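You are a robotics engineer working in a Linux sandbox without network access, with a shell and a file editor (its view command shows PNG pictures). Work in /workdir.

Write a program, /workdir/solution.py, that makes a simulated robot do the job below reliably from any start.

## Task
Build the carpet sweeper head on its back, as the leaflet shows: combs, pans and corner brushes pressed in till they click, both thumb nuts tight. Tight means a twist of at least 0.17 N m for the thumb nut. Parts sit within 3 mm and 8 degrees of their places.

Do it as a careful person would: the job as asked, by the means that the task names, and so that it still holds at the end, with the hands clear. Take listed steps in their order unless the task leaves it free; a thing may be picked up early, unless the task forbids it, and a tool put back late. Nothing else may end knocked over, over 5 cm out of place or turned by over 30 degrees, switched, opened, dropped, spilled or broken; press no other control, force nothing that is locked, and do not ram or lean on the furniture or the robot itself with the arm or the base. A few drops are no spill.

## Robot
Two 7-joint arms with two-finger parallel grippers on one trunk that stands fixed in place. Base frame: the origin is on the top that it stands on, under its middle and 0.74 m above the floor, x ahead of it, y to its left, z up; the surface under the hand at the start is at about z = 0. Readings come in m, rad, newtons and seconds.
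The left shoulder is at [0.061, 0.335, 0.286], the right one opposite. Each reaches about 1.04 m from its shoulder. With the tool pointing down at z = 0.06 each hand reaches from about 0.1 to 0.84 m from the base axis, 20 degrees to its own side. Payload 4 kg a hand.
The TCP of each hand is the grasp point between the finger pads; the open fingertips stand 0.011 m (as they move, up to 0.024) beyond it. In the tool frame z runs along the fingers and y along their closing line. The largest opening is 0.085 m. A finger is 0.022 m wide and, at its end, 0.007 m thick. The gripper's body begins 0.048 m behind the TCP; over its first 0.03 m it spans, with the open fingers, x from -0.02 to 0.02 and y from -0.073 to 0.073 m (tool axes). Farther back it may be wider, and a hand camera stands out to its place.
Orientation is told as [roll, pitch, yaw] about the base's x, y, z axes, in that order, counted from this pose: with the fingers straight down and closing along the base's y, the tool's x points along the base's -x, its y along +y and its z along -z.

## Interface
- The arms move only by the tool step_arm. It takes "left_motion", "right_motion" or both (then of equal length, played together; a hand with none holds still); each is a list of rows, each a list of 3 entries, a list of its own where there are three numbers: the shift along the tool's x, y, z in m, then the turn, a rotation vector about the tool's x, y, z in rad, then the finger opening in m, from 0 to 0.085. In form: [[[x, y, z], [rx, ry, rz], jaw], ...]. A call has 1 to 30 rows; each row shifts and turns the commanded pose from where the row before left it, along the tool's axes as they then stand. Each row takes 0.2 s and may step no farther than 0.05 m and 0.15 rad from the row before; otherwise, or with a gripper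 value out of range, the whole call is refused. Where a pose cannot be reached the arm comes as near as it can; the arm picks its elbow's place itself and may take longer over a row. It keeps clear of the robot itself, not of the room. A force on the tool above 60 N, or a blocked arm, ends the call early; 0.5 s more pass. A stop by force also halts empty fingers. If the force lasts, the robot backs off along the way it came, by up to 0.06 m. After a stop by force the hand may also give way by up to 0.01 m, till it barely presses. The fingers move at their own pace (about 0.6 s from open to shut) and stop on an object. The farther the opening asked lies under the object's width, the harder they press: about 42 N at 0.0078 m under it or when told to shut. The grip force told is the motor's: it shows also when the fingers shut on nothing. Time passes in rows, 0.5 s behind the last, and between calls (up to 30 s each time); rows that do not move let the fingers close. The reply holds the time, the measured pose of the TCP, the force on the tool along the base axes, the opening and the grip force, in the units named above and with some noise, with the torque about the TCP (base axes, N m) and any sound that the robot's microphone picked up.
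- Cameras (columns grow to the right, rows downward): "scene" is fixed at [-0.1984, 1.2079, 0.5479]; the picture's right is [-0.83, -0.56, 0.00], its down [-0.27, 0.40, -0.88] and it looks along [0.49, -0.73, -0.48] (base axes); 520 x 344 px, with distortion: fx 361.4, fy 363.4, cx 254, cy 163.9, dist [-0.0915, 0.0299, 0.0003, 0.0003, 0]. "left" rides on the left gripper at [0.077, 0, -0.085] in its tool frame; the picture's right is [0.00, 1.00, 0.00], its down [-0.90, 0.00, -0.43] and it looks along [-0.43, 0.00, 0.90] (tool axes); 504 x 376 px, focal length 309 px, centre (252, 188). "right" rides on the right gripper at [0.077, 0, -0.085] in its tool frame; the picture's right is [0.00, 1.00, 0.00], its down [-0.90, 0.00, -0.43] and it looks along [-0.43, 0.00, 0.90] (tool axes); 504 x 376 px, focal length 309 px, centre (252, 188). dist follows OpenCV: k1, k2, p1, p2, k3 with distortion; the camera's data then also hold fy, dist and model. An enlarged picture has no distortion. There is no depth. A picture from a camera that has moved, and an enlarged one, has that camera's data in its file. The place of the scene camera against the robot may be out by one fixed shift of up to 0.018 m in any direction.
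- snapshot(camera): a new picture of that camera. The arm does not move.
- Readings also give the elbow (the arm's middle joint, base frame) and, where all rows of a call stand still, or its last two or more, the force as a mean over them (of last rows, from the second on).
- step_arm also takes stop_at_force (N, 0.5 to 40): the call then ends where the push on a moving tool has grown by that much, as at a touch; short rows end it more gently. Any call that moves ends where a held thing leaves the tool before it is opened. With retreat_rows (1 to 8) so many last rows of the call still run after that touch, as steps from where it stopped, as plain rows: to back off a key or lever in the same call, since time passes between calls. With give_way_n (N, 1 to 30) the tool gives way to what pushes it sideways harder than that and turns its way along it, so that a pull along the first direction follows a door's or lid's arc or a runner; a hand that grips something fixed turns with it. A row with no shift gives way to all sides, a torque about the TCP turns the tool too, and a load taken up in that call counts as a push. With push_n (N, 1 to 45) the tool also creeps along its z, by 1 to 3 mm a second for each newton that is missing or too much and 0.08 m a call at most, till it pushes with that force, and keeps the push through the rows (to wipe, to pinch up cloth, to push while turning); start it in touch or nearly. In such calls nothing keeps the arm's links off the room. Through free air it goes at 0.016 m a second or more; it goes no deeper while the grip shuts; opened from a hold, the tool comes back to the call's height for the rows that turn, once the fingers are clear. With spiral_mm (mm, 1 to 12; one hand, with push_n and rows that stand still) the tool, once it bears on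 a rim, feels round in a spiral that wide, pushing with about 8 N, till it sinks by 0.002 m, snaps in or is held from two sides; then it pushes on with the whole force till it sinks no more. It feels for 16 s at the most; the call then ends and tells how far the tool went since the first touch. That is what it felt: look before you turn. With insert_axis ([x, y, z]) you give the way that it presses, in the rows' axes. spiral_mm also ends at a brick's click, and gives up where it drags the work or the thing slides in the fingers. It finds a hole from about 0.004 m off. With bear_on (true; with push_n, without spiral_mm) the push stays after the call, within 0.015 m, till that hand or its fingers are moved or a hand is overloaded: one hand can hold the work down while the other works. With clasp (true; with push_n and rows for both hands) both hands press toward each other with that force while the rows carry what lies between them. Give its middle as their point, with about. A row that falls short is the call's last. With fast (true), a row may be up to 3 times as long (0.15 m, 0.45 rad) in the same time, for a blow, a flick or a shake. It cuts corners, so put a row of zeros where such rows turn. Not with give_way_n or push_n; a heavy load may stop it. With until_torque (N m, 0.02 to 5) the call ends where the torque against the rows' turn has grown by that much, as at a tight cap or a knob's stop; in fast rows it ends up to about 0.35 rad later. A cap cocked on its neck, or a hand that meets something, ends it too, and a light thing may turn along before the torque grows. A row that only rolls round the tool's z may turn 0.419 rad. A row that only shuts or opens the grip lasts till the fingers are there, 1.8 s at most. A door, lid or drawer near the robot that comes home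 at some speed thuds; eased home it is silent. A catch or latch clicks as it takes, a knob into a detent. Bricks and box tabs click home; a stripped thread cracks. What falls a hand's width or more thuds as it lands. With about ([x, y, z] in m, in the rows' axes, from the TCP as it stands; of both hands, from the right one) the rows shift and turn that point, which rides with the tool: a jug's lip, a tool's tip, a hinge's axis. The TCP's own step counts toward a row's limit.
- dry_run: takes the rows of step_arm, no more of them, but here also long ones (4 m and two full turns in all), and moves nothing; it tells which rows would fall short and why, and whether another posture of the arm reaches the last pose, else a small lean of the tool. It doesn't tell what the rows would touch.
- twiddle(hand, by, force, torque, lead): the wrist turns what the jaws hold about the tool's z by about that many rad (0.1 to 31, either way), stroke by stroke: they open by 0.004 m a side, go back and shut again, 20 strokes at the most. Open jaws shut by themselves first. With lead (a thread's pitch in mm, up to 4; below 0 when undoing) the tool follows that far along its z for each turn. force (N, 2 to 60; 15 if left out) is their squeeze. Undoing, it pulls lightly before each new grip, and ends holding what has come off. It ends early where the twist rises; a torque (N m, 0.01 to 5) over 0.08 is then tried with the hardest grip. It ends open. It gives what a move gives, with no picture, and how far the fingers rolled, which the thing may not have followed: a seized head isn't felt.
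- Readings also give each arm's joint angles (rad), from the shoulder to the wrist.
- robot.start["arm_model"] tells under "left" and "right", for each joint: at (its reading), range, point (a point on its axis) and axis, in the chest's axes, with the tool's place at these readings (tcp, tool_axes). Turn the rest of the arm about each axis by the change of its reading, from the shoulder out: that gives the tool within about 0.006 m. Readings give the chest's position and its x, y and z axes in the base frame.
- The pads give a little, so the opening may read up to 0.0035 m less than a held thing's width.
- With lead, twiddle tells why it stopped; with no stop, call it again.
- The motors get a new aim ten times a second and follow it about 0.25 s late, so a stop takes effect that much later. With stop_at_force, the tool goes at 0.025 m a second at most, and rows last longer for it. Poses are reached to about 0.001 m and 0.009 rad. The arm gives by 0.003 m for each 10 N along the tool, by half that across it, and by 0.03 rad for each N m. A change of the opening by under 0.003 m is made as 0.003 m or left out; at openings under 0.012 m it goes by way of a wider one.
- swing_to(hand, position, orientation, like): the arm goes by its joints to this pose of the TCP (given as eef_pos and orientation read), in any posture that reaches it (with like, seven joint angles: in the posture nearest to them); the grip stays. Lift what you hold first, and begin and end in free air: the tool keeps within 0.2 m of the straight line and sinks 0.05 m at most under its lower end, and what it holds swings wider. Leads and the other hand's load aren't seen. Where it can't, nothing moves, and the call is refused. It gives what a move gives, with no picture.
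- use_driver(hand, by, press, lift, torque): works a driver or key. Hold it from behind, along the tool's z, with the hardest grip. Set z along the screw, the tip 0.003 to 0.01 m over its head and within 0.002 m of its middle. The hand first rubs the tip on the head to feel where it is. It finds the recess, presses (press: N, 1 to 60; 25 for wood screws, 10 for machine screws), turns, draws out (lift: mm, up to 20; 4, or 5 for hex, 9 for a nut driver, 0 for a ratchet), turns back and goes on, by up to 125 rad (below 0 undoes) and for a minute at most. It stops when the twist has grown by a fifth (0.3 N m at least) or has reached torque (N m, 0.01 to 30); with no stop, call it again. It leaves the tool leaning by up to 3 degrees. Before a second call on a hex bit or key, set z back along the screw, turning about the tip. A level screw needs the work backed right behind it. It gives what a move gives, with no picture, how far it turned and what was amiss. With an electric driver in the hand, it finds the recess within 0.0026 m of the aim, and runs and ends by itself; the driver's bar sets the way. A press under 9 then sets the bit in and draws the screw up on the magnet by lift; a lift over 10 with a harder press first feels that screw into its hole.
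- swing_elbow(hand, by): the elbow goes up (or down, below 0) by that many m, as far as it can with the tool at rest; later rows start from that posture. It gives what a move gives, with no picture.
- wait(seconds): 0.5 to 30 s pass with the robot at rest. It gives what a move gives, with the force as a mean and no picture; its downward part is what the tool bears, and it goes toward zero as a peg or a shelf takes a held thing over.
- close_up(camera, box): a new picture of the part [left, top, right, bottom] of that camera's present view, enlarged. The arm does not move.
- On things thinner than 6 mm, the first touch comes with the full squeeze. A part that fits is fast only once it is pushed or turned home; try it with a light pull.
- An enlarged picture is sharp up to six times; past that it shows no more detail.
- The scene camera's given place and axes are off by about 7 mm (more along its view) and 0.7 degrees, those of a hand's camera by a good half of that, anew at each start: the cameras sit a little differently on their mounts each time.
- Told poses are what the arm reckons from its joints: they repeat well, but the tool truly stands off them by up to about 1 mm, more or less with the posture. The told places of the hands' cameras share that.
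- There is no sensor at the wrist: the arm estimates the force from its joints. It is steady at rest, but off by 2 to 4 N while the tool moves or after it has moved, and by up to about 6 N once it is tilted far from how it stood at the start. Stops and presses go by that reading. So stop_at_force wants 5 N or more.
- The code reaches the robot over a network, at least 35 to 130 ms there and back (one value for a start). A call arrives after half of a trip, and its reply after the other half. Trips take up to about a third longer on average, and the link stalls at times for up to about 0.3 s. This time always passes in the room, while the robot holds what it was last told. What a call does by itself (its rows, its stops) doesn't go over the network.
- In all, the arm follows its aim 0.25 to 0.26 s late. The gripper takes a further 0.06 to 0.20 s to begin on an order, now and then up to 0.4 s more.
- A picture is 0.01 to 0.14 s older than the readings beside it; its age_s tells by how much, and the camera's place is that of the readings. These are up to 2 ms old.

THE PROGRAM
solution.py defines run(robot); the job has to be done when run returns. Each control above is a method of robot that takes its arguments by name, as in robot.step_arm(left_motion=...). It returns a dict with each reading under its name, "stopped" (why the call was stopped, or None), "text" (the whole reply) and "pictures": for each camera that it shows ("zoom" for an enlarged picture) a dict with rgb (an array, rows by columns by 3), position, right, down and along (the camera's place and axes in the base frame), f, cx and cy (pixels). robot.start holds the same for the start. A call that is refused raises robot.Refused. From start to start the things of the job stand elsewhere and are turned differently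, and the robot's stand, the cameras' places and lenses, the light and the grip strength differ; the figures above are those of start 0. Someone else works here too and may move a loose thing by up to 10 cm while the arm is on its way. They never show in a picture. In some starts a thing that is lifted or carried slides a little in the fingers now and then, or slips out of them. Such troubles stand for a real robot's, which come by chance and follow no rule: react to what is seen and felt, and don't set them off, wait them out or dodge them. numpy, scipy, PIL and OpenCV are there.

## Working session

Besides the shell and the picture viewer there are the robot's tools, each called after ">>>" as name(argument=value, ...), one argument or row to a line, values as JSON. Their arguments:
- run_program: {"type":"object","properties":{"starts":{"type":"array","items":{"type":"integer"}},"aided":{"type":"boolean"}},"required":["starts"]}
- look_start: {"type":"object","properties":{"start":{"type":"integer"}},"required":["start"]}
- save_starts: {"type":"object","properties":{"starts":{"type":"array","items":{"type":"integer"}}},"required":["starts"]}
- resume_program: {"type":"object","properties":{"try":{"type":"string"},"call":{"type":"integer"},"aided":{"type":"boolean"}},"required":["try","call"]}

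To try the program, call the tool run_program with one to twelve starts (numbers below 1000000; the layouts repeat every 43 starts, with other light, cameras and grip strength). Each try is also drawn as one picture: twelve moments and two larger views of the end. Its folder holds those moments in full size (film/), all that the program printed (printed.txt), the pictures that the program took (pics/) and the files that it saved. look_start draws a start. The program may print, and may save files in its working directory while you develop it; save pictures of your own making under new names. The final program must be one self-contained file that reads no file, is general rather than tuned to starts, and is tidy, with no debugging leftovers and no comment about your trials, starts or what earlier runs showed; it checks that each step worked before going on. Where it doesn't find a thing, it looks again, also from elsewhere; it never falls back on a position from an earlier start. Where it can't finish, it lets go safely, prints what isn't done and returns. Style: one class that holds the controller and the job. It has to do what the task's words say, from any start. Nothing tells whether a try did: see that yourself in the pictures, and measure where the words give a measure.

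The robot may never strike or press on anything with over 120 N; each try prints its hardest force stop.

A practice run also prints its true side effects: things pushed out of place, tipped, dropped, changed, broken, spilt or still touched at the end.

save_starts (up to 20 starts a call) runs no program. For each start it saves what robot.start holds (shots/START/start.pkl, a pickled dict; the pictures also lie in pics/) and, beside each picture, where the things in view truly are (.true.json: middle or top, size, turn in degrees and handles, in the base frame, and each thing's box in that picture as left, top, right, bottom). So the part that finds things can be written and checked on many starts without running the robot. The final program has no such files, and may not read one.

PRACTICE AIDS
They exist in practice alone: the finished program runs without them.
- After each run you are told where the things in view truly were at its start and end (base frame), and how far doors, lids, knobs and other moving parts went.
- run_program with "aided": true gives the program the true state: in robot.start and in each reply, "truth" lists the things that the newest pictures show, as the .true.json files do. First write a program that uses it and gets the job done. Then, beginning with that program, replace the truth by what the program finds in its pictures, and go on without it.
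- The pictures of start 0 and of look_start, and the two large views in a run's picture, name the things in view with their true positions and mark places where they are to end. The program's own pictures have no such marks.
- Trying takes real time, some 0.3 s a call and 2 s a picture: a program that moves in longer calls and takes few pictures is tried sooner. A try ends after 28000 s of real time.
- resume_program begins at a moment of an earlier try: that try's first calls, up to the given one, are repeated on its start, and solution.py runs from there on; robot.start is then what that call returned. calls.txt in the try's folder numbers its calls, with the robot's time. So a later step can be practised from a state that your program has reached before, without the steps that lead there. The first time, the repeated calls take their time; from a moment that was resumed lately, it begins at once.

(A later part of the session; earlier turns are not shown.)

```bash
cd /workdir; cat src/5_planning.py
```

```text
# ---------------------------------------------------------------- reach

SHOULDER = {hand: np.array([0.06, 0.33 * SIDE[hand], 0.286]) for hand in HANDS}
UPPER_ARM, FOREARM, WRIST = 0.4208, 0.3143, 0.3095
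NEAREST, FARTHEST = 0.249, 0.727
CARRY_HEIGHT = 0.082
BEARINGS = (1.25, 0.42, -0.42, -1.25)
DETOURS = sorted(product((0, 0.04, 0.1, 0.2, 0.3), (0, 0.05, 0.1, 0.17, 0.25, -0.06), (0, 0.07, -0.07), (0, 0.07, -0.07)),
                 key=lambda detour: np.abs(detour) @ (2, 1, 1, 1))


def excess(value, easy, limit):
    """A cost that is 0 up to the easy value, climbs steeply near the limit and is infinite beyond it."""
    share = np.maximum((value - easy) / (limit - easy), 0)
    return np.where(share > 1, np.inf, share ** 2 + 2 * share ** 16)


def strain(hand, tools):
    """How awkward each of these tool poses is for the arm with its elbow up; infinite out of reach."""
    x, y, z, position = np.moveaxis(tools[..., :3, :], -1, 0)
    wrist = position - WRIST * z - SHOULDER[hand]
    span, out = norm(wrist, axis=-1), norm(wrist[..., :2], axis=-1)
    pitch = np.arctan2(out, wrist[..., 2]) + np.arccos(
        np.clip((span ** 2 + FOREARM ** 2 - UPPER_ARM ** 2) / (2 * span * FOREARM), -1, 1))
    forearm = np.concatenate([wrist[..., :2] * (np.sin(pitch) / out)[..., None], np.cos(pitch)[..., None]], -1)
    bend = np.arccos(np.clip((forearm * z).sum(-1), -1, 1))
    twist = np.arctan2((forearm * y).sum(-1), (forearm * x).sum(-1))
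    return (excess(span, 0.68, FARTHEST) + excess(span, 0.29, NEAREST) + excess(bend, 1.7, 1.98) + excess(bend, 0.5, 0.25)
            + 2 * excess(np.abs(twist), 1.4, 2.85) + excess(np.abs(np.arctan2(wrist[..., 1], wrist[..., 0])), 1.9, 2.5)
            + 2 * excess(np.arccos(np.clip(-z[..., 2], -1, 1)), 0, 1.3))


def to_polar(hand, tool):
    """The wrist's radius, bearing and height about the shoulder, and the tool's lean and twist against that bearing."""
    wrist = apply(tool, (0, 0, -WRIST)) - SHOULDER[hand]
    bearing = np.arctan2(wrist[1], wrist[0])
    turned = spin(z=-bearing) @ tool @ DOWN
    quaternion = Rotation.from_matrix(turned[:3, :3]).as_quat()
    twist = wrap(2 * np.arctan2(quaternion[2], quaternion[3]))
    return np.array([norm(wrist[:2]), bearing, wrist[2], *turn_of(turned @ spin(z=-twist))[:2], twist])


def from_polar(hand, polar):
    radius, bearing, height, lean_x, lean_y, twist = polar
    return (pose(SHOULDER[hand], (0, 0, bearing)) @ pose((radius, 0, height), (lean_x, lean_y, 0)) @ spin(z=twist)
            @ DOWN @ shift(z=WRIST))


def in_span(polar, margin):
    """The polar pose with its radius brought within the arm's span."""
    least, most = (np.sqrt(max(span ** 2 - polar[2] ** 2, 0.04)) for span in (NEAREST + margin, FARTHEST - margin))
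    return np.r_[np.clip(polar[0], least, most), polar[1:]]


def reachable(hand, tool, margin=0.004):
    return from_polar(hand, in_span(to_polar(hand, tool), margin))


def route(hand, start, goal, rise, inward, *asides):
    """Tool poses from start to goal: up, inwards and more upright, round the shoulder, then out and down again."""
    a, b = to_polar(hand, start), to_polar(hand, goal)
    top = max(a[2], b[2]) + rise
    corners = [in_span(np.r_[end[0] - inward, end[1] + aside / end[0], top, end[3:5] * max(0, 1 - (top - end[2]) / 0.25), end[5]],
                       0.012) for end, aside in zip((a, b), asides)]
    for here, there in zip([a] + corners, corners + [b]):
        change = there - here
        count = max(norm(change[:3] * (1, max(here[0], there[0]), 1)) / 0.042, norm(change[3:]) / 0.12)
        for t in np.linspace(0, 1, int(count + 0.9) + 1)[1:]:
            yield from_polar(hand, here + t * change)


def in_sight(tool, points):
    """The share of the points that lie in the hand camera's field of view."""
    local = apply(inv(tool @ NOMINAL_MOUNT), points)
    return np.mean((np.abs(local[:, :2]) < local[:, 2:] * (0.78, 0.58)).all(1))


def lookout(hand, bearing, radius=0.43):
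    """A high tool pose from which the camera looks straight down on the table, at that bearing counted outwards."""
    camera = pose((*SHOULDER[hand][:2], 0.53), (0, 0, SIDE[hand] * bearing)) @ shift(x=radius) @ DOWN @ spin(z=PI / 2)
    return reachable(hand, camera @ inv(NOMINAL_MOUNT), 0.02)


def vantages(hand, point, distance, things, earlier):
    """Tool poses in reach, each with its cost, from which the camera has a steep and free view of a point."""
    random, count = np.random.default_rng(len(earlier)), 1500
    cameras = np.tile(np.eye(4), (count, 1, 1))
    cameras[:, :3, :3] = (Rotation.from_rotvec(random.normal(size=(count, 3)) * (0.3, 0.3, 0))
                          * Rotation.from_rotvec(np.outer(random.uniform(-PI, PI, count), (0, 0, 1)))).as_matrix()
    ways, stretch = cameras[:, :3, 2].copy(), random.uniform(1, 1.4, count)
    cameras[:, :3, 3] = point + distance * stretch[:, None] * ways
    tools = cameras @ DOWN @ inv(NOMINAL_MOUNT)
    costs = 0.5 * strain(hand, tools) + excess(np.arccos(ways[:, 2]), 0.1, 0.75) + stretch
    for view in earlier:
        before = view.camera[:3, 3] - point
        costs += 6 * np.maximum(0.65 - norm(ways - before / norm(before), axis=1), 0)
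    for thing in things:
        if thing.kind not in SHAPES:
            costs += 5 * crosses(BULKS[thing.kind], apply(inv(thing.frame), cameras[:, :3, 3]), apply(inv(thing.frame), point), 0.015)
    return [(costs[k], tools[k]) for k in np.argsort(costs)[:60] if costs[k] < np.inf]


# ---------------------------------------------------------------- clearance

LEEWAY = 0.001
MARGINS = {"leaflet": 0.004, "wall": 0.004, "fence": 0.004, "robot": 0.006, "housing": 0.0, "rack": 0.0, "cradle": 0.0}


def clearance(points, things, table=True):
    """The distance from each point to the nearest thing, less that thing's margin, up to 0.05 m."""
    nearest = np.full(len(points), 0.05)
    for thing in things:
        shape, local = BULKS[thing.kind], apply(inv(thing.frame), points)
        close = ((local > shape.low - 0.05) & (local < shape.high + 0.05)).all(1)
        if close.any():
            away = distance(shape, local[close]) - MARGINS.get(thing.kind, 0.0005)
            nearest[close] = np.minimum(nearest[close], away)
    return np.minimum(nearest, points[:, 2]) if table else nearest


def crowding(tool, width, slack, things, leeway=0.0):
    """How cramped the hand is as it comes in along its fingers and grips; infinite where it would touch."""
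    cost = 0.0
    for opening, back in ((width, 0), (width + 2 * slack, 0), (width + 2 * slack, 0.03)):
        hand, at = gripper(round(opening / MM)), tool @ shift(z=-back)
        for points, easy, limit in ((hand.fingers, 0.002, 0.0005), (hand.links, 0.02, 0.003), (hand.body, 0.045, 0.002)):
            cost += excess(clearance(apply(at, points), things).min() + leeway, easy, limit) / 3
            if cost == np.inf:
                return cost
    return cost


# ---------------------------------------------------------------- grasps

ACROSS, LENGTHWISE = np.eye(4), spin(z=PI / 2)


def grips(kind, points, turns, width, depths, leans, slack, cost=0.0):
    """Ways to hold a part: at a point, leaning about the closing line, the fingertips' low corner a depth below it."""
    found, hand = [], gripper(round(width) + 3)
    for point, turn, depth, lean in product(points, turns, depths, [0] + [s * lean for lean in leans for s in BOTH]):
        corner = -np.sign(lean) * 0.011
        tool = (pose(np.multiply(point, MM)) @ turn @ DOWN @ shift(corner * max(0, 1 - abs(lean) / 0.8), 0, depth * MM)
                @ spin(y=lean) @ shift(-corner, 0, -fingertip(width * MM)))
        if distance(BULKS[kind], apply(tool, np.r_[hand.fingers, hand.links])).min() > 0.0005:
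            found.append(Record(tool=tool, width=width * MM, slack=slack * MM,
                                cost=cost + 0.01 * norm(point[:2]) + 0.5 * (1 - depth / depths[0])))
    return found


def tipped(*angles):
    return [spin(y=s * angle) for angle in angles for s in BOTH]


SIDEWAYS = [spin(x=s * PI / 2) @ spin(z=turn) for s in BOTH for turn in (0, PI)]
LEANS = (0.15, 0.3, 0.45, 0.6, 0.8)
GRIPS = {
    "comb": grips("comb", [(x, 0, 28) for x in (0, -25, 25)], [ACROSS], 3, [14], LEANS, 4)
    + grips("comb", [(x, 0, 2) for x in (83.5, 81)], SIDEWAYS, 4, [4.5, 3], LEANS, 4)
    + grips("comb", [(x, 0, 19) for x in (-55, 55)], SIDEWAYS, 37.5, [3, 0.5], LEANS[1::2], 4, cost=2)
    + grips("comb", [(x, 0, 2) for x in (-55, 55)], [spin(x=PI)], 13.9, [4], LEANS[1::2], 4, cost=2),
    "pan": grips("pan", [(0, 0, 30)], [LENGTHWISE], 6, [12, 5], LEANS, 4)
    + grips("pan", [(0, 0, 20)], [ACROSS], 37, [8], LEANS, 4, cost=0.5)
    + grips("pan", [(x, 0, 16.2) for x in (-60, 60)], SIDEWAYS, 32.4, [4], LEANS[1::2], 4, cost=2)
    + grips("pan", [(x, 0, 8) for x in (-60, 60)], [spin(x=PI)], 33, [6], LEANS[1::2], 4, cost=2),
    "wheel": grips("wheel", [(0, 0, 16)], [LENGTHWISE], 12.5, [8, 4.5, 2], [], 3)
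    + grips("wheel", [(0, 0, 0)], tipped(0.6, 0.85), 46.4, [2], [], 4, cost=3)
    + grips("wheel", [(0, 0, 0)], tipped(1.2, PI / 2), 46.4, [4, 1], [], 4, cost=5),
    "roller": grips("roller", [(0, 0, 0)], [ACROSS], 17.2, [4], LEANS, 2)
    + grips("roller", [(s * 40, 0, 0) for s in BOTH], [ACROSS], 41, [6], LEANS, 3, cost=1),
    "guard": grips("guard", [(0, y, 4) for y in (0, -48, 48)], [LENGTHWISE], 29, [2.6], LEANS, 3)
    + grips("guard", [(0, y, 4) for y in (0, -65, 65)], [LENGTHWISE], 29, [0.5], LEANS[1::2], 4, cost=2)
    + grips("guard", [(0, y, 4) for y in (-55, 55)], [turn @ LENGTHWISE for turn in tipped(PI / 2)], 7.6, [2], LEANS[1::2], 4, cost=2),
    "nut": grips("nut", [(0, 0, 5.5)], [ACROSS], 24, [3.1], LEANS + (1.05,), 3)
    + grips("nut", [(0, 0, 5.25)], tipped(PI / 2), 24, [5], [], 3, cost=5),
    "housing": grips("housing", [(x, s * 96.4, 42) for x in (0, -50, 50) for s in BOTH], [ACROSS], 3.2, [10, 4], LEANS, 4)
    + grips("housing", [(135, s * 80, 38) for s in BOTH], [ACROSS, spin(z=PI)], 29.7, [8], LEANS, 3, cost=2),
    "brush": grips("brush", [(0, 0, 6)], [ACROSS], 27.8, [3.5], LEANS + (1.05,), 3)
    + grips("brush", [(0, 0, 5)], tipped(2.1, 2.36), 27.8, [4], [], 3, cost=5)
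    + grips("brush", [(0, 0, 5)], tipped(PI / 2, PI), 27.8, [5], [], 3, cost=8),
}
HALF_TURNS = np.array([np.eye(4), spin(z=PI)])
ROLLS = np.array([turn @ spin(x=roll) for turn in HALF_TURNS for roll in PI / 18 * np.arange(36)])
TURNS = np.array([spin(z=turn) for turn in PI / 12 * np.arange(24)])
SYMMETRIES = {"comb": HALF_TURNS, "pan": HALF_TURNS, "guard": HALF_TURNS, "wheel": ROLLS, "roller": ROLLS,
              "nut": TURNS, "brush": TURNS, "housing": HALF_TURNS}
FLIPS = {kind: np.array([np.eye(4)] + [shift(z=shape.high[2] + shape.low[2]) @ spin(x=PI)] * (kind in ("guard", "nut")))
         for kind, shape in SHAPES.items()}
ABOUT_X = [spin(x=turn) for turn in PI / 2 * np.arange(4)]
VARIANTS = {"comb": ABOUT_X, "pan": ABOUT_X, "guard": [np.eye(4)], "roller": [np.eye(4)], "nut": ABOUT_X[:2] + tipped(PI / 2),
            "brush": ABOUT_X + tipped(PI / 2), "wheel": [np.eye(4)] + [turn @ spin(y=0.3) for turn in ABOUT_X]}
SEATING = dict({kind: [grip for grip in ways if grip.cost < 2] for kind, ways in GRIPS.items()}, nut=GRIPS["nut"][:1])


def holds(hand, kind, frame, grip):
    """The equivalent poses of a part at that place, with the strain of holding it so there and above it."""
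    frames = frame @ SYMMETRIES[kind]
    tools = frames @ grip.tool
    return frames, strain(hand, tools) + strain(hand, shift(z=0.05) @ tools)


def repeats(tools, shunned):
    """For each tool pose, how many of those at which something went wrong it is like."""
    return sum((np.abs(tools - failed)[:, :3] < (0.2, 0.2, 0.2, 0.02)).all((1, 2)) for failed in shunned)


def best_hold(hand, kind, frame, grip, things, shunned=(), leeway=0.0):
    """The cheapest clear way to hold a part at that place: its cost and the part's equivalent pose."""
    frames, costs = holds(hand, kind, frame, grip)
    costs += 1.5 * repeats(frames @ grip.tool, shunned)
    best = np.inf, None
    for k in np.argsort(costs):
        if costs[k] >= best[0]:
            break
        cost = costs[k] + crowding(frames[k] @ grip.tool, grip.width, grip.slack, things, leeway)
        best = (cost, frames[k]) if cost < best[0] else best
    return best


def best_grip(kind, places, things, shunned=(), hands=HANDS, ways=None):
    """The cheapest hand and grip that suit a part at all of these places; without any, the cost is infinite."""
    options = [(grip.cost + sum(holds(hand, kind, place, grip)[1].min() for place in places), hand, grip)
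               for hand in hands for grip in ways or GRIPS[kind]]
    best = Record(cost=np.inf)
    for least, hand, grip in sorted(options, key=lambda option: option[0]):
        if least >= best.cost:
            break
        found = [best_hold(hand, kind, place, grip, things, shunned) for place in places]
        cost = grip.cost + sum(cost for cost, _ in found)
        if cost < best.cost:
            best = Record(cost=cost, hand=hand, grip=grip, frames=[frame for _, frame in found])
    return best


def screwing_arc(hand, place, grip, things):
    """The pose in which to set a nut on its stud, and how far the hand can turn it from there with a stroke to spare."""
    frames, costs = holds(hand, "nut", place, grip)
    costs += [crowding(frame @ grip.tool, grip.width, grip.slack, things, LEEWAY) for frame in frames]
    cost, first, steps = min((costs[first - np.arange(steps + 5)].max() - 0.3 * steps, first, steps)
                             for first in range(len(frames)) for steps in range(1, 15))
    return (frames[first], steps * PI / 12) if cost < np.inf and abs(grip.tool[2, 2]) > 0.995 else (None, 0)


def find_room(housing, home, seats, things, shunned):
    """If a seat is hardly in reach, a grip on the housing and the pose near home that mends it best; else None."""
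    def cost_at(frame):
        move = frame @ inv(housing.frame)
        around = [Record(kind=thing.kind, frame=move @ thing.frame) if thing is housing or thing.base is housing else thing
                  for thing in things + [housing]]
        return max(best_grip(seat.kind, [frame @ seat.place], around, ways=SEATING[seat.kind]).cost for seat in seats)

    present = cost_at(housing.frame)
    if present < 6:
        return None
    outline, others = SKINS["housing"][::20], [thing for thing in things if thing.base is not housing]
    room = min(0.004, clearance(apply(housing.frame, outline), others, table=False).min() - 0.001)
    options = []
    for way, angle, turn in product((0.013, 0.026, 0.04, 0.06, 0.08), PI / 6 * np.arange(12), (0, -0.3, 0.3)):
        frame, toll = shift(way * np.cos(angle), way * np.sin(angle)) @ home @ spin(z=turn), 60 * way + 6 * abs(turn)
        if clearance(apply(frame, outline), others, table=False).min() > room:
            options.append((toll + cost_at(frame), toll, frame))
    for cost, toll, frame in sorted(options, key=lambda option: option[0]):
        if cost - toll < present - 3:
            plan = drag_plan(housing, frame, things, shunned)
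            if plan:
                return plan
    return None


def drag_plan(housing, frame, things, shunned):
    """A grip by which the housing can be dragged to that pose, or None."""
    move = frame @ inv(housing.frame)
    riders = [Record(kind=thing.kind, frame=move @ thing.frame) for thing in things if thing.base is housing]
    around = riders + [thing for thing in things if thing.base is not housing]
    ways = [(hand, grip, turn) for hand in HANDS for grip in GRIPS["housing"] for turn in HALF_TURNS]
    best = None
    for hand, grip, turn in ways:
        here, there = (place @ turn @ grip.tool for place in (housing.frame, frame))
        cost = grip.cost + 1.5 * repeats(here[None], shunned) + sum(strain(hand, tool) for tool in (here, there, shift(z=0.05) @ here))
        if cost < (best.cost if best else np.inf):
            cost += crowding(here, grip.width, grip.slack, things) + crowding(there, grip.width, grip.slack, around)
            if cost < (best.cost if best else np.inf):
                best = Record(cost=cost, hand=hand, grip=grip, frames=[housing.frame @ turn], goal=frame)
    return best


def find_meeting(giver, given, kind, grip, things, shunned):
    """Tool poses in the air at which both hands hold a part, the giver by its present grip; or None."""
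    taker, best = OTHER[giver], None
    frames = np.tile(np.eye(4), (12000, 1, 1))
    frames[:, :3, :3] = Rotation.random(len(frames), 0).as_matrix()
    frames[:, :3, 3] = np.random.default_rng(0).uniform((0.24, -0.08, 0.17), (0.42, 0.08, 0.24), (len(frames), 3))
    giving = frames @ given.tool
    mine, theirs = (np.vstack([hand.fingers, hand.links, hand.body])
                    for hand in (gripper(round(way.width / MM) + 10) for way in (given, grip)))
    mine = cKDTree(apply(given.tool, mine))
    for symmetry in SYMMETRIES[kind]:
        if mine.query(apply(symmetry @ grip.tool, theirs))[0].min() < (0.012 if kind == "wheel" else 0.02):
            continue
        taking = frames @ symmetry @ grip.tool
        apart = SIDE[giver] * ((giving - taking) @ (0, 0, -WRIST, 1))[:, 1]
        costs = (strain(giver, giving) + strain(taker, taking) + excess(apart, 0.42, 0.25) + 3 * repeats(taking, shunned)
                 + strain(giver, giving @ shift(z=-0.1)) + strain(taker, taking @ shift(z=-0.11)))
        for k in np.argsort(costs)[:5]:
            cost = costs[k] + crowding(giving[k], given.width, 0.04, things) + crowding(taking[k], grip.width, 0.04, things)
            if cost < (best.cost if best else np.inf):
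                best = Record(cost=cost, grip=grip, giver=giving[k], taker=taking[k])
    return best


def find_relay(hand, kind, grip, rest, seat, things, views):
    """A bare spot amid the kit where the hand can put its part down in that resting pose, to be taken anew; or None.

    An upright part must be able to go from there straight to its seat.
    """
    random = np.random.default_rng(len(things))
    tips = apply(rest @ grip.tool, gripper(round(grip.width / MM)).fingers)[:, 2].min()
    drop = shift(z=np.clip(0.001 - tips, 0, 0.006))
    kit = np.array([thing.frame[:2, 3] for thing in things if thing.kind in SHAPES])
    trials = np.c_[random.choice(kit, 2500) + random.uniform(-0.2, 0.2, (2500, 2)), random.uniform(-PI, PI, 2500)]
    trials = trials[(trials[:, 0] > 0.08) & (trials[:, 0] < 0.62) & (np.abs(trials[:, 1] - seat[1, 3]) < 0.5)]
    body = apply(rest, SKINS[kind][::1 + len(SKINS[kind]) // 30])
    room = clearance(placed(trials, body).reshape(-1, 3), things, table=False).reshape(len(trials), -1).min(1)
    trials, room = trials[room > 0.012], room[room > 0.012]
    if not len(trials):
        return None
    ground = placed(trials, np.r_[body * (1, 1, 0), probes(kind, 0)[1]])
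    bare = np.max([coverage([view], "bare", ground) for view in views], axis=0)
    frames = np.array([pose((x, y, 0), (0, 0, yaw)) @ rest for x, y, yaw in trials])[:, None]
    if rest[2, 2] > 0.9:
        takers = [taker for taker in HANDS if best_grip(kind, [seat], things, (), [taker], SEATING[kind]).cost < np.inf]
        ways, onward = SEATING[kind], [seat]
    else:
        takers, ways, onward = HANDS, [way for way in GRIPS[kind] if way.cost < 4], []
    handiest = min(ways, key=lambda way: way.cost + (rest @ SYMMETRIES[kind] @ way.tool)[:, 2, 2].min())
    costs = (excess(room, 0.06, 0.012) + excess(bare, 1, 0.9) + norm(trials[:, :2] - seat[:2, 3], axis=1)
             + holds(hand, kind, frames, grip)[1].min(1)
             + np.min([holds(taker, kind, frames, handiest)[1].min(1) for taker in takers] + [room + np.inf], 0))
    for k in np.argsort(costs)[:15]:
        cost, frame = best_hold(hand, kind, drop @ frames[k, 0], grip, things)
        if cost + costs[k] < np.inf and best_grip(kind, [frames[k, 0], *onward], things, (), takers, ways).cost < np.inf:
            return frame
    return None


# ---------------------------------------------------------------- the job

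def seats(kind, xs, ys, z):
    return [Record(kind=kind, place=shift(x * MM, y * MM, z * MM)) for x in xs for y in ys]


LEAFLET = (seats("comb", [0], [-47, 47], 4), seats("pan", [0], [-75.7, 75.7], 4),
           seats("wheel", [-100.2, 100.2], [-52, 52], 40), seats("roller", [0], [-22.5, 22.5], 40),
           seats("guard", [-100.2, 100.2], [0], 44), seats("nut", [-100.2, 100.2], [0], 52),
           seats("brush", [-135, 135], [-80, 80], 44))
STOCK = {"cradle": 1, "pan": 2, "comb": 2, "rack": 1, "guard": 2, "nut": 2, "brush": 4}
BASES = ("housing", "rack", "cradle")
LAID_IN = ("wheel", "roller", "guard")
ENTRIES = {"comb": (0.044, 0.009), "pan": (0.044, 0.009), "wheel": (0.030, 0.010), "roller": (0.026, 0.010),
           "guard": (0.022,), "nut": (0.012,), "brush": (0.014,)}
HALFWAY = {"brush": resting("brush", PI / 2), "nut": resting("nut", PI / 2), "wheel": shift(z=0.0132) @ spin(y=PI / 2)}
PROBES = np.array([(0, 0), (0, 0), (1.7, 0), (-1.7, 0), (0, 1.4), (0, -1.4)]) * MM
PUSHES = (10, 16, 22, 28, 34, 40, 44, 47)
SNUG, TIGHT, PITCH_MM, WRIST_ROOM = 0.06, 0.28, 1.0, 1.9
OPEN, NARROWEST = 0.085, 0.013
GIVE = np.array([0.00015, 0.00015, 0.0004])
ON_BASE = (0.0015, 0.001, 0.001, 0.002, 0.01, 0.01)
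STAYED = (0.0007, 0.0007, 0.0003, 0.002, 0.002, 0.005)
GRIPPED = (0.0008, 0.0003, 0.0002, 0.003, 0.004, 0.004)
SLID = (0.0002, 0.0002, 0.003, 0.002, 0.02, 0.002)
ASKEW = (0.004, 0.0003, 0.005, 0.004, 0.15, 0.004)
TUMBLED = (0.002, 0.001, 0.002, 0.03, 0.06, 0.03)
PASSED = (0.003, 0.002, 0.003, 0.01, 0.04, 0.01)
```

```bash
cd /workdir; cat src/1_geom.py src/2_models.py
```

```text
"""Build a carpet sweeper head with two arms, in the order of its leaflet.

Every thing is modelled by boxes and cylinders. It is found by its colour and measured by
fitting the model's edges to a hand camera's picture. A held part and its seat are measured
in the same picture, so that the errors of camera and arm drop out. Lengths are in metres,
those of the models in millimetres; a pose is a 4 x 4 matrix.
"""
from contextlib import suppress
from functools import lru_cache
from itertools import product
from types import SimpleNamespace as Record

import cv2
import numpy as np
from numpy.linalg import inv, norm
from scipy.optimize import linear_sum_assignment
from scipy.spatial import cKDTree
from scipy.spatial.transform import Rotation

MM = 0.001
PI = np.pi
BOTH = (-1, 1)
HANDS = ("left", "right")
OTHER = {"left": "right", "right": "left"}
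SIDE = {"left": 1, "right": -1}


# ---------------------------------------------------------------- poses

def pose(position=(0, 0, 0), turn=(0, 0, 0)):
    result = np.eye(4)
    result[:3, :3] = cv2.Rodrigues(np.array(turn, float))[0]
    result[:3, 3] = position
    return result


def shift(x=0.0, y=0.0, z=0.0):
    return pose((x, y, z))


def spin(x=0.0, y=0.0, z=0.0):
    return pose(turn=(x, y, z))


def apply(frame, points):
    return np.asarray(points) @ frame[:3, :3].T + frame[:3, 3]


def turn_of(frame):
    return Rotation.from_matrix(frame[:3, :3]).as_rotvec()


def wrap(angle):
    return (angle + PI) % (2 * PI) - PI


def gap(a, b):
    """Distance between two poses as seen from above."""
    return norm(a[:2, 3] - b[:2, 3])


def upright(frame):
    """The pose at that place and heading that stands flat on the table."""
    return pose((*frame[:2, 3], 0), (0, 0, np.arctan2(frame[1, 0], frame[0, 0])))


def plumb(tool):
    """The tool's frame, turned about the closing line so that its z points as nearly down as it can."""
    return tool @ spin(y=np.arctan2(-tool[2, 0], -tool[2, 2]))


DOWN = spin(x=PI)
READING_ZERO = spin(y=PI)
NOMINAL_MOUNT = shift(0.0768, 0, -0.0846) @ spin(y=-0.445) @ spin(z=PI / 2)


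# ---------------------------------------------------------------- solids

def box(x0, x1, y0, y1, z0, z1, round_about=-1):
    return [min(x0, x1), min(y0, y1), min(z0, z1), max(x0, x1), max(y0, y1), max(z0, z1), round_about]


def post(x, y, radius, z0, z1):
    return box(x - radius, x + radius, y - radius, y + radius, z0, z1, 2)


def axle(radius, x0, x1):
    return box(x0, x1, -radius, radius, -radius, radius, 0)


def solid(blocks):
    """The union of boxes and cylinders."""
    blocks = np.array(blocks, float)
    low, high, axis = blocks[:, :3] * MM, blocks[:, 3:6] * MM, blocks[:, 6].astype(int)
    return Record(middle=(low + high) / 2, half=(high - low) / 2, axis=axis, low=low.min(0), high=high.max(0),
                  radial=(axis[:, None] >= 0) & (np.arange(3) != axis[:, None]),
                  radius=norm(np.maximum(-low.min(0), high.max(0))))


def distance(shape, points):
    """Signed distance from each point to the solid."""
    offset = np.abs(points[:, None] - shape.middle)
    beyond = offset - shape.half
    is_round = shape.axis >= 0
    if is_round.any():
        radial = shape.radial[is_round]
        rim = norm(offset[:, is_round] * radial, axis=2) - (shape.half[is_round] * radial).max(1)
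        end = (beyond[:, is_round] * ~radial).sum(2)
        beyond[:, is_round] = np.stack([rim, end, np.full_like(rim, -1)], 2)
    return (norm(np.maximum(beyond, 0), axis=2) + np.minimum(beyond.max(2), 0)).min(1)


def passages(shape, points, ends, grow):
    """Where the line from each point (0) to its end (1) enters and leaves each block; NaN where it misses."""
    half = np.maximum(shape.half + grow, 0.1 * MM)
    start = (points[:, None] - shape.middle) / half
    way = (ends - points)[:, None] / half + 1e-9
    a = (way * way * shape.radial).sum(2) + 1e-12
    b = (start * way * shape.radial).sum(2)
    square = b * b - a * ((start * start * shape.radial).sum(2) - 1)
    root = np.sqrt(np.maximum(square, 0))
    enter = np.maximum((-start / way - 1 / np.abs(way)).max(2), (-b - root) / a)
    leave = np.minimum((-start / way + 1 / np.abs(way)).min(2), (-b + root) / a)
    return np.where((square > 0) & (leave > enter), (enter, leave), np.nan)


def crosses(shape, points, eye, grow=-0.05 * MM, behind=False):
    """Whether the solid lies between each point and the eye (or, with behind, anywhere on that line)."""
    enter, leave = passages(shape, points, eye, grow)
    return (np.isfinite(enter) if behind else (leave > 0) & (enter < 1)).any(1)


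def spaced(length, step):
    """Evenly spread values within -1..1, about a step apart on that length."""
    count = max(1, round(length / step))
    return (2 * np.arange(count) + 1) / count - 1


def modelled(blocks, step, holes=(), tinted=None, edgeless=()):
    """A solid with samples of its convex edges, and of the inside of its first (tinted) blocks."""
    shape, unit, rows = solid([*blocks, *edgeless]), np.eye(3), []
    shape.step, shape.edged = step * MM, len(blocks)
    for middle, half, axis in zip(shape.middle[:len(blocks)], shape.half, shape.axis):
        for k in range(3) if axis < 0 else [axis]:
            along, a, b = unit[k], unit[(k + 1) % 3], unit[(k + 2) % 3]
            if axis < 0:
                rows += [(middle + half * (t * along + i * a + j * b), along, a, b)
                         for t in spaced(2 * half[k], shape.step) for i in BOTH for j in BOTH]
                continue
            for angle in PI * spaced(max(2 * PI * half @ a, 10 * shape.step), shape.step):
                out = np.cos(angle) * a + np.sin(angle) * b
                rows += [(middle + half * (out + i * along), np.cross(along, out), out, along) for i in BOTH]
    points, tangents, a, b = np.array(rows).transpose(1, 0, 2)
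    filled = sum(distance(shape, points + 0.15 * MM * (i * a + j * b)) < 0 for i in BOTH for j in BOTH)
    shape.points, shape.tangents = points[filled == 1], tangents[filled == 1]
    for radius, z in holes:
        angle = PI * spaced(24, 1)
        out = np.c_[np.cos(angle), np.sin(angle), 0 * angle]
        shape.points = np.r_[shape.points, (radius * out + [0, 0, z]) * MM]
        shape.tangents = np.r_[shape.tangents, np.cross([0, 0, 1], out)]
    cloud = np.random.default_rng(0).uniform(shape.low, shape.high, (3000, 3))
    shape.filling = cloud[distance(solid([*blocks[:tinted], *edgeless]), cloud) < -0.6 * MM][:80]
    return shape


def edges_seen(shape, eye):
    """Points and tangents of the edges and cylinder flanks that show from the eye."""
    points, tangents = [shape.points], [shape.tangents]
    for middle, half, axis, radial in zip(shape.middle[:shape.edged], shape.half, shape.axis, shape.radial):
        towards, radius = (eye - middle) * radial, (half * radial).max()
        if axis < 0 or norm(towards) < 1.2 * radius:
            continue
        along, cosine = np.eye(3)[axis], radius / norm(towards)
        line = middle + cosine ** 2 * towards + np.outer(spaced(2 * half[axis], shape.step), half * along)
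        aside = cosine * np.sqrt(1 - cosine ** 2) * np.cross(along, towards)
        points += [line + aside, line - aside]
        tangents += [np.tile(along, (2 * len(line), 1))]
    points, tangents = np.vstack(points), np.vstack(tangents)
    shown = ~crosses(shape, points, eye)
    return points[shown], tangents[shown]


def skin(shape, step):
    """Points on the surface of a solid, for clearance checks."""
    found = []
    for middle, half, radial in zip(shape.middle, shape.half, shape.radial):
        grid = np.stack(np.meshgrid(*[np.linspace(-1, 1, 2 + int(2 * h / step)) for h in half]), -1).reshape(-1, 3)
        grid = grid[np.abs(grid).max(1) == 1]
        grid /= np.where(radial, np.maximum(1, norm(grid * radial, axis=1))[:, None], 1)
        found.append(middle + half * grid)
    return np.vstack(found)


# ---------------------------------------------------------------- the kit

def housing_shape():
    blocks = [box(-118, 118, -98, 98, 0, 4)] + [post(s * 135, t * 80, 14.85, 0, 44) for s in BOTH for t in BOTH]
    for s in BOTH:
        blocks += [box(-118, 118, s * 94.85, s * 98, 0, 43.9), box(s * 114.8, s * 118, -98, 98, 0, 43.9),
                   box(-88, 88, s * 37.5, s * 39.5, 1, 8.8), box(-88, 88, s * 54.5, s * 56.5, 1, 8.8),
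                   box(s * 86, s * 90.5, -96, 96, 1, 37), box(s * 109.85, s * 116, -96, 96, 1, 37),
                   post(s * 100.2, 0, 7, 1, 44), post(s * 100.2, 0, 3, 1, 59.5),
                   box(-114, 114, s * 97, s * 100.7, 17, 26.2),
                   box(s * 86, s * 90.5, -18.6, 18.6, 1, 44), box(s * 109.85, s * 116, -48.1, 48.1, 1, 44)]
        for t in BOTH:
            blocks += [box(s * 86, s * 90.5, t * 26.4, t * 48.1, 1, 44), box(s * 86, s * 90.5, t * 55.9, t * 96, 1, 44),
                       box(s * 109.85, s * 116, t * 55.9, t * 96, 1, 44), box(s * 116, s * 130, t * 69, t * 91, 0, 40),
                       post(s * 135, t * 80, 2.3, 1, 53.3)]
    return modelled(blocks, 3, tinted=1)


def rack_shape():
    blocks = [box(-95, 95, -25, 25, 0, 4.5)]
    for x in RACK_SLOTS:
        for s in BOTH:
            blocks += [box(x + s * 10.1, x + s * 15.2, y0, y1, 1, top)
                       for y0, y1, top in ((-12, 12, 27), (-12, -4, 34), (4, 12, 34))]
    return modelled(blocks, 3, tinted=1)


def cradle_shape():
    blocks = [box(-92, 92, -54.6, 54.6, 0, 4.5)]
    for s in BOTH:
        blocks += [box(s * 86, s * 92, y0, y1, 1, top)
                   for y0, y1, top in ((-54.6, 54.6, 25), (-54.6, -40, 32), (-32, 32, 32), (40, 54.6, 32))]
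    return modelled(blocks, 3)


RACK_SLOTS = (-78, -26, 26, 78)
SHAPES = {
    "housing": housing_shape(),
    "rack": rack_shape(),
    "cradle": cradle_shape(),
    "comb": modelled([box(-84.9, 84.9, -6.95, 6.95, 0.2, 3.8), box(-70, 70, -1.5, 1.5, 1, 37.7)], 2),
    "pan": modelled([box(-83.1, 83.1, -15.05, 15.05, 0, 1), box(-3, 3, -14.95, 14.95, 1, 39.95)]
                    + [box(-83.5, 83.5, s * 15.95, s * 18.5, 31.8, 32.4) for s in BOTH]
                    + [box(s * 83.55, s * 85.5, -16, 16, 31.8, 32.4) for s in BOTH], 2.5,
                    edgeless=[block for s in BOTH for x, y, z in ((83.1, 15.05, 0.5), (84.3, 16.8, 16)) for block in (
                        box(-x, x, s * (y - 2), s * y, z, z + 16), box(s * (x - 2), s * x, -y, y, z, z + 16))]),
    "wheel": modelled([axle(23.2, -4.5, 4.5), axle(21.7, -6, 6), axle(16.5, -6.25, 6.25), axle(4.5, -9, 9),
                       axle(3, -13.2, 13.2)], 1.5, tinted=2),
    "roller": modelled([axle(20.5, -64.5, -16.4), axle(20.5, 16.4, 64.5), axle(8.6, -78.2, 78.2),
                        axle(4.9, -85.1, 85.1), axle(3, -89.2, 89.2)], 2, tinted=2),
    "guard": modelled([box(-14.45, 14.45, -27.4, 27.4, 0.2, 7.8)]
                      + [box(s * 9.75, s * 14.45, -82.85, 82.85, 0.2, 7.8) for s in BOTH]
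                      + [box(-14.45, 14.45, s * 76.7, s * 82.85, 0.2, 7.8) for s in BOTH], 2,
                      holes=((3.55, 7.9), (3.55, 0.1))),
    "nut": modelled([post(0, 0, 12.4, 0, 10.5)], 1, holes=((3.2, 10.5), (3.2, 0))),
    "brush": modelled([post(0, 0, 13.9, 0.3, 9.8)], 1, edgeless=[post(0, 0, 12.5, 1, 19)]),
}
BULKS = dict(SHAPES, brush=modelled([post(0, 0, 13.9, 0, 19)], 1),
             leaflet=solid([box(-93 + 8.7 * k, 97, -210, 210, 0, 13.3 * (k + 1)) for k in range(20)]),
             wall=solid([box(115, 400, -1500, 1500, 0, 1000)]),
             fence=solid([box(-1000, 1000, 0, 1000, 0, 330)]),
             robot=solid([post(0, 0, 50, 0, 55), post(0, 0, 25, 0, 120), box(-100, 78, -28, 28, 105, 135),
                          post(-60, 0, 42, 105, 145), box(-60, 15, -18, 18, 120, 300), box(-260, -30, -18, 18, 250, 900),
                          post(60, 330, 47, 0, 340), post(60, -330, 47, 0, 340)]))
SKINS = {kind: skin(BULKS[kind], 0.005) for kind in SHAPES}


def fingertip(opening):
    """How far the fingertips stand beyond the TCP; they move on an arc."""
    return np.sqrt(0.0575 ** 2 - (opening / 2 - 0.0057) ** 2) - 0.0332


@lru_cache(maxsize=None)
def gripper(opening_mm):
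    """The hand at that opening: what hides things from its camera, and its surface in three degrees of detail."""
    y, tip = opening_mm / 2, fingertip(opening_mm * MM) / MM
    fingers, links = [], []
    for s in BOTH:
        fingers += [box(-11, 11, s * y, s * (y + 7.5), tip - 37.5, tip),
                    box(-7, 7, s * (y + 7), s * (y + 12), tip - 37.5, tip - 6)]
        links += [box(-14, 14, s * y, s * (y + 18), tip - 52, tip - 36),
                  box(-20, 20, s * y, s * (y + 32), tip - 62, tip - 43),
                  box(-20, 20, 0, s * (y / 2 + 52), -100, tip - 60)]
    body = [post(0, 0, 47, -330, -85), box(35, 104, -16, 16, -118, -76), box(-62, -35, -18, 18, -110, -66),
            box(30, 88, -46, 46, -165, -125)]
    return Record(shape=solid(fingers + links), fingers=skin(solid(fingers), 0.005),
                  links=skin(solid(links), 0.014), body=skin(solid(body), 0.03))


OPEN_PADS = modelled([block for s in BOTH for block in (
    box(-10.95, 11, s * 42.85, s * 49.55, -26.8, 7.8), box(0, 11.2, s * 44.27, s * 49.55, -25.8, 6.8),
    box(-8.5, 8.5, s * 42.85, s * 49.55, 0, 10.8))], 1.2)
```

```bash
cd /workdir; cat src/3_vision.py
```

```text
# ---------------------------------------------------------------- pictures

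def make_view(picture, tool, mount, opening):
    image = cv2.GaussianBlur(picture["rgb"].astype(np.float32), (0, 0), 0.7)
    return Record(image=image, tool=tool, camera=tool @ mount, f=picture["f"], masks={},
                  centre=np.array([picture["cx"], picture["cy"]]) - 0.5,
                  hand=(gripper(round(opening / MM)).shape, tool))


def project(view, points):
    local = (points - view.camera[:3, 3]) @ view.camera[:3, :3]
    return local[..., :2] / np.maximum(local[..., 2:], 0.01) * view.f + view.centre


def rays(view, pixels):
    flat = (pixels - view.centre) / view.f
    return np.c_[flat, np.ones(len(flat))] @ view.camera[:3, :3].T


def on_level(view, pixels, z):
    """Where the pixels' rays meet the level z."""
    way, eye = rays(view, pixels), view.camera[:3, 3]
    return eye + way * ((z - eye[2]) / np.minimum(way[:, 2:], -0.05))


def in_frame(view, pixels, border=3):
    return ((pixels > border) & (pixels < np.array(view.image.shape[1::-1]) - 1 - border)).all(-1)


def sample(image, pixels, outside=None):
    border = cv2.BORDER_REPLICATE if outside is None else cv2.BORDER_CONSTANT
    return cv2.remap(image, np.clip(pixels, -9, 9999).astype(np.float32), None, cv2.INTER_LINEAR,
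                     borderMode=border, borderValue=outside or 0)


def covered(view, points, blockers, grow=1.2 * MM):
    """Whether each point is hidden by one of the (shape, pose) pairs."""
    hidden = np.zeros(len(points), bool)
    for shape, frame in blockers:
        back = inv(frame)
        hidden |= crosses(shape, apply(back, points), apply(back, view.camera[:3, 3]), grow)
    return hidden


def depth_map(view, solids, grow=0.0):
    """For each pixel, the depth of the nearest of the (shape, pose) pairs; infinite where there is none."""
    rows, columns = view.image.shape[:2]
    grid = np.mgrid[1:rows:3, 1:columns:3][::-1].transpose(1, 2, 0)
    eye, ways = view.camera[:3, 3], rays(view, grid.reshape(-1, 2))
    depth = np.full(len(ways), np.inf)
    for shape, frame in solids:
        near = norm(np.cross(ways, frame[:3, 3] - eye), axis=1) < (shape.radius + grow) * norm(ways, axis=1)
        enter = passages(shape, apply(inv(frame), [eye]), apply(inv(frame), eye + ways[near]), grow)[0]
        depth[near] = np.minimum(depth[near], np.where(enter > 0, enter, np.inf).min(1))
    return cv2.resize(depth.reshape(grid.shape[:2]).astype(np.float32), (columns, rows), interpolation=cv2.INTER_NEAREST)


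def colour_mask(view, colour):
    """1 where the picture has that colour, 0 where it has not, and NaN behind the fingers."""
    if not view.masks:
        image = view.image
        light = image.max(2)
        plain = (light - image.min(2) < 0.3 * light) & (light > 0.7 * np.percentile(light, 70))
        grey = np.median(image[plain], axis=0) if plain.sum() > 500 else np.full(3, 140.0)
        tint = (image / grey).astype(np.float32)
        hue, strength, value = cv2.split(cv2.cvtColor(tint, cv2.COLOR_RGB2HSV))
        vivid = strength * value > 0.05
        around = cv2.morphologyEx(cv2.blur(value, (3, 3)), cv2.MORPH_CLOSE, patch(view, 0.045))
        red = vivid & ((hue < 14) | (hue > 340)) & (strength > 0.38)
        green = (hue > 75) & (hue < 170) & (strength > 0.17) & (strength * value > 0.035)
        excess_green, nearby = np.maximum(tint[..., 1] - tint[..., [0, 2]].max(2), 0), np.ones((11, 11))
        fingers = np.isfinite(depth_map(view, [view.hand], 1.5 * MM))
        masks = {
            "red": red | (strength > 0.3) & cv2.morphologyEx(np.uint8(red), cv2.MORPH_CLOSE, patch(view, 0.12)),
            "yellow": vivid & (hue > 36) & (hue < 68) & (strength > np.clip(1.5 - value, 0.16, 0.55)),
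            "wood": vivid & (hue > 15) & (hue < 43) & (strength > 0.27),
            "green": green,
            "greenness": 1.5 * excess_green / (cv2.dilate(excess_green, nearby) + 0.06 * cv2.dilate(value, nearby) + 0.01),
            "tufted": cv2.morphologyEx(green | speckled(view, value, strength < 0.45), cv2.MORPH_CLOSE, disc(view, 0.008)),
            "blue": vivid & (hue > 195) & (hue < 235) & (strength > 0.38),
            "dark": (value < 0.62 * around) & (strength * value < 0.13),
            "inked": (strength > 0.3) | (value < 0.6 * around),
            "bare": (strength < 0.22) & (value > 0.7 * around),
            "bristly": solidified(mottled(value, disc(view, 0.007), 0.22, 0.02) & (hue > 8) & (hue < 42) & (strength > 0.25),
                                  disc(view, 0.005), disc(view, 0.014)),
            "grey": solidified(edged(view, value) & (strength < 0.22) & (value > 0.25 * around), disc(view, 0), disc(view, 0.007))}
        view.masks = {name: np.where(fingers, np.nan, mask).astype(np.float32) for name, mask in masks.items()}
    return view.masks[colour]


def patch(view, width, form=cv2.MORPH_RECT):
    """A square of pixels that is about that wide on the table."""
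    return cv2.getStructuringElement(form, (max(3, int(width * view.f / view.camera[2, 3]) | 1),) * 2)


def disc(view, width):
    return patch(view, width, cv2.MORPH_ELLIPSE)


def speckled(view, value, pale):
    """Where the picture is speckled as by tufts of bristles; from afar they show as corners only."""
    if view.camera[2, 3] > 0.31:
        speckle = np.sqrt(np.abs(cv2.cornerMinEigenVal(value, 5))) > 0.028 * (cv2.blur(value, (5, 5)) + 0.05)
        return cv2.erode(cv2.morphologyEx(np.uint8(speckle & pale), cv2.MORPH_OPEN, disc(view, 0.016)), disc(view, 0))
    return solidified(mottled(value, disc(view, 0.005), 0.2, 0.07) & pale, disc(view, 0.003), disc(view, 0.01))


def mottled(value, grain, contrast, floor):
    """Where light and dark alternate within the size of that grain."""
    high, low = (cv2.morphologyEx(value, way, grain) for way in (cv2.MORPH_CLOSE, cv2.MORPH_OPEN))
    return high - low > contrast * (high + floor)


def edged(view, value):
    """Where sharp edges lie close together, as they do on a wheel but not on the table of the same colour."""
    detail = np.abs(value - cv2.GaussianBlur(value, (0, 0), 1.6))
    sharp = detail > np.maximum(0.022 * (value + 0.15), 5 * np.percentile(detail, 35))
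    return cv2.erode(solidified(sharp, disc(view, 0.014), disc(view, 0.008)), np.ones((3, 3)))


def solidified(mask, gaps, specks):
    """The mask with gaps of one size filled and specks of another taken away."""
    return cv2.morphologyEx(cv2.morphologyEx(np.uint8(mask), cv2.MORPH_CLOSE, gaps), cv2.MORPH_OPEN, specks)


def search(score, spread, count=1000, rounds=4):
    """Random search around zero that narrows down on the best trials; score(trials, fineness)."""
    random = np.random.default_rng(1)
    best = np.zeros((1, len(spread)))
    for k in range(rounds):
        noise = random.normal(size=(count, len(spread))) * spread * (0.6 * 0.45 ** k if k else 1.2)
        trials = np.r_[best, best[random.integers(len(best), size=count)] + noise]
        scores = score(trials, 0.5 ** k)
        best = trials[np.argsort(-scores)[:max(3, 24 >> k)]]
    return best[0], scores.max()


def visible_edges(shape, frame, view, blockers, outline):
    """Points on the edges of a solid or a tracing that are in sight, and the direction across each edge."""
    eye = apply(inv(frame), view.camera[:3, 3])
    is_tracing = not hasattr(shape, "middle")
    points, tangents = (shape.points, shape.tangents) if is_tracing else edges_seen(shape, eye)
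    keep = in_frame(view, project(view, apply(frame, points)))
    keep[keep] = ~covered(view, apply(frame, points[keep]), blockers)
    points, across = points[keep], np.cross(tangents[keep], points[keep] - eye)
    across /= norm(across, axis=1, keepdims=True) + 1e-12
    if outline and not is_tracing:
        ahead, back = (crosses(shape, points + s * 0.7 * MM * across, eye, behind=True) for s in (1, -1))
        points, across = points[ahead != back], (across * np.where(ahead, -1, 1)[:, None])[ahead != back]
    return apply(frame, points), across @ frame[:3, :3].T


def edge_model(shape, frame, view, about, blockers, outline):
    """The model's visible edge points in the picture: pixels, normals, their change with the pose, px per m."""
    world, across = visible_edges(shape, frame, view, blockers, outline)
    normals = (across @ view.camera[:3, :3])[:, :2]
    length = norm(normals, axis=1, keepdims=True) + 1e-9
    scale = view.f / ((world - view.camera[:3, 3]) @ view.camera[:3, 2:3]) / length
    local = across @ about[:3, :3]
    slopes = np.c_[local, np.cross(apply(inv(about), world), local)] * scale
    return project(view, world), normals / length, slopes, scale[:, 0]


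def edge_profiles(image, pixels, normals, offsets):
    """Contrast across each edge point at these offsets; in a mask, the fall from inside to outside."""
    image = image if image.ndim == 3 else cv2.GaussianBlur(image, (3, 3), 0.8)
    step = offsets[1] - offsets[0]
    line = np.r_[offsets[0] - step, offsets, offsets[-1] + step]
    spots = pixels[:, None] + line[:, None] * normals[:, None]
    along = (normals[:, ::-1] * [1, -1])[:, None]
    values = sum(sample(image, spots + k * along) for k in (-1.7, 0, 1.7)) / 3
    fall = values[:, :-2] - values[:, 2:]
    return norm(fall, axis=2) if image.ndim == 3 else 60 * np.maximum(np.nan_to_num(fall), 0)


def edge_peaks(image, pixels, normals):
    """Strength and offset of the edges that cross each normal near its point."""
    offsets = np.arange(-7, 7.1, 0.5)
    contrast = edge_profiles(image, pixels, normals, offsets)
    left, middle, right = contrast[:, :-2], contrast[:, 1:-1], contrast[:, 2:]
    return (middle * ((middle >= left) & (middle >= right) & (middle > 3)),
            offsets[1:-1] + 0.25 * (right - left) / np.maximum(2 * middle - left - right, 1e-3))


def nearest_edges(peaks, places, expected, slack):
    """For each point, the strength of the best edge near the expected offset, and how far it lies from there."""
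    misses = np.clip(places - expected[:, None], -20, 20)
    pick = np.arange(len(peaks)), (np.sqrt(peaks) * np.exp(-(misses / slack[:, None]) ** 2)).argmax(1)
    return peaks[pick], np.where(peaks[pick] > 0, misses[pick], 0)


def trace(shape, frame, view, blockers):
    """A tracing of a thing: all the edges that the picture shows on it, laid onto its solid."""
    slopes = np.stack([cv2.Sobel(view.image, -1, 1, 0), cv2.Sobel(view.image, -1, 0, 1)], -1)
    rows, columns = np.nonzero(cv2.Canny(*np.moveaxis(slopes, -1, 0).astype(np.int16).copy(), 25, 50, L2gradient=True))
    pixels, slopes = np.c_[columns, rows].astype(float), slopes[rows, columns]
    normals = slopes[np.arange(len(rows)), norm(slopes, axis=2).argmax(1)]
    normals /= norm(normals, axis=1, keepdims=True)
    misses = nearest_edges(*edge_peaks(view.image, pixels, normals), 0 * rows, 1 + 0 * rows)[1]
    way, eye = rays(view, pixels + misses[:, None] * normals), view.camera[:3, 3]
    depth = np.fmin.reduce(passages(shape, apply(inv(frame), [eye]), apply(inv(frame), eye + way), 0.6 * MM)[0], 1)
    points, tangents = eye + way * depth[:, None], np.cross(way, normals @ view.camera[:3, :2].T)
    keep = np.isfinite(depth) & (np.abs(misses) < 1)
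    keep[keep] = ~covered(view, points[keep], [view.hand, *blockers])
    return Record(points=apply(inv(frame), points[keep]), tangents=tangents[keep] @ frame[:3, :3])


def align(shape, frame, views, spread, about=None, blockers=(), colour=None):
    """Fit a model's edges to one picture or several, or its outline to where they show a colour.

    spread is the doubt about the pose: three shifts and three turns in the frame about.
    Gives the fitted pose and the share of the model's edge points that lie on an edge (NaN if too few show).
    """
    about = pose(frame[:3, 3]) if about is None else about
    images = [colour_mask(view, colour) if colour else view.image for view in views]
    spread, change, share = np.array(spread, float), np.zeros(6), 0.0

    def moved():
        return about @ pose(change[:3], change[3:]) @ inv(about) @ frame

    for doubt in (1.0, 0.25, 0.0):
        models = [edge_model(shape, moved(), view, about, [view.hand, *blockers], bool(colour)) for view in views]
        scans = [(image, *model[:2]) for image, model in zip(images, models) if len(model[0])]
        _, normals, slopes, scale = map(np.concatenate, zip(*models))
        if len(normals) < 15:
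            return frame, np.nan
        if np.percentile(norm(slopes * spread * doubt, axis=1), 90) > 1:
            change += best_overlay(scans, slopes, spread, doubt, change)
        if doubt < 1:
            change, share = snap_to_edges(scans, normals, slopes, scale, spread, change)
    return moved(), share


def best_overlay(scans, slopes, spread, doubt, change):
    """The change of pose that lays the most edge points on contrast."""
    some = slice(None, None, 1 + len(slopes) // 500)
    slopes = slopes[some]
    wander = np.percentile(norm(slopes * spread * doubt, axis=1), 90)
    step = max(1.0, wander / 20)
    count = int(3 * wander / step) + 4
    contrast = np.vstack([edge_profiles(*scan, step * np.arange(-count, count + 1)) for scan in scans])[some]
    contrast = (contrast / (contrast + 25)).astype(np.float32)
    starts = np.arange(len(slopes)) * (2 * count + 1)

    def score(trials, fineness):
        width = int(0.3 * wander * fineness / step) | 1
        table = cv2.blur(cv2.dilate(contrast, np.ones((1, width), np.uint8)), (width, 1))
        table[:, [0, -1]] = 0
        index = np.clip(trials @ slopes.T / step + count + 0.5, 0, 2 * count).astype(int)
        return table.ravel()[index + starts].mean(1) - 0.003 * (((change + trials) / spread) ** 2).sum(1)

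    return search(score, spread * doubt)[0]


def snap_to_edges(scans, normals, slopes, scale, spread, start):
    """Robust least squares on the nearest strong edges. In the share of hits, the rarest direction counts extra."""
    peaks, places = map(np.vstack, zip(*(edge_peaks(*scan) for scan in scans)))
    tolerance = np.maximum(0.7, 0.3 * MM * scale)
    change = start.copy()
    for slack in (3, 2, 1.5, 1, 1, 1):
        strength, miss = nearest_edges(peaks, places, slopes @ (change - start), 2 * slack * tolerance)
        weight = strength / (strength + 10) / (1 + (miss / (slack * tolerance)) ** 2) / tolerance ** 2
        weight *= min(1, 150 / len(slopes))
        change += np.linalg.solve((slopes.T * weight) @ slopes + np.diag(spread ** -2),
                                  slopes.T @ (weight * miss) - change / spread ** 2)
    rare = (normals @ np.linalg.eigh(normals.T @ normals)[1][:, 0]) ** 4 + 1e-9
    return change, np.average((strength > 5) & (np.abs(miss) < 1.5 * tolerance), weights=1 + rare / rare.mean())
```

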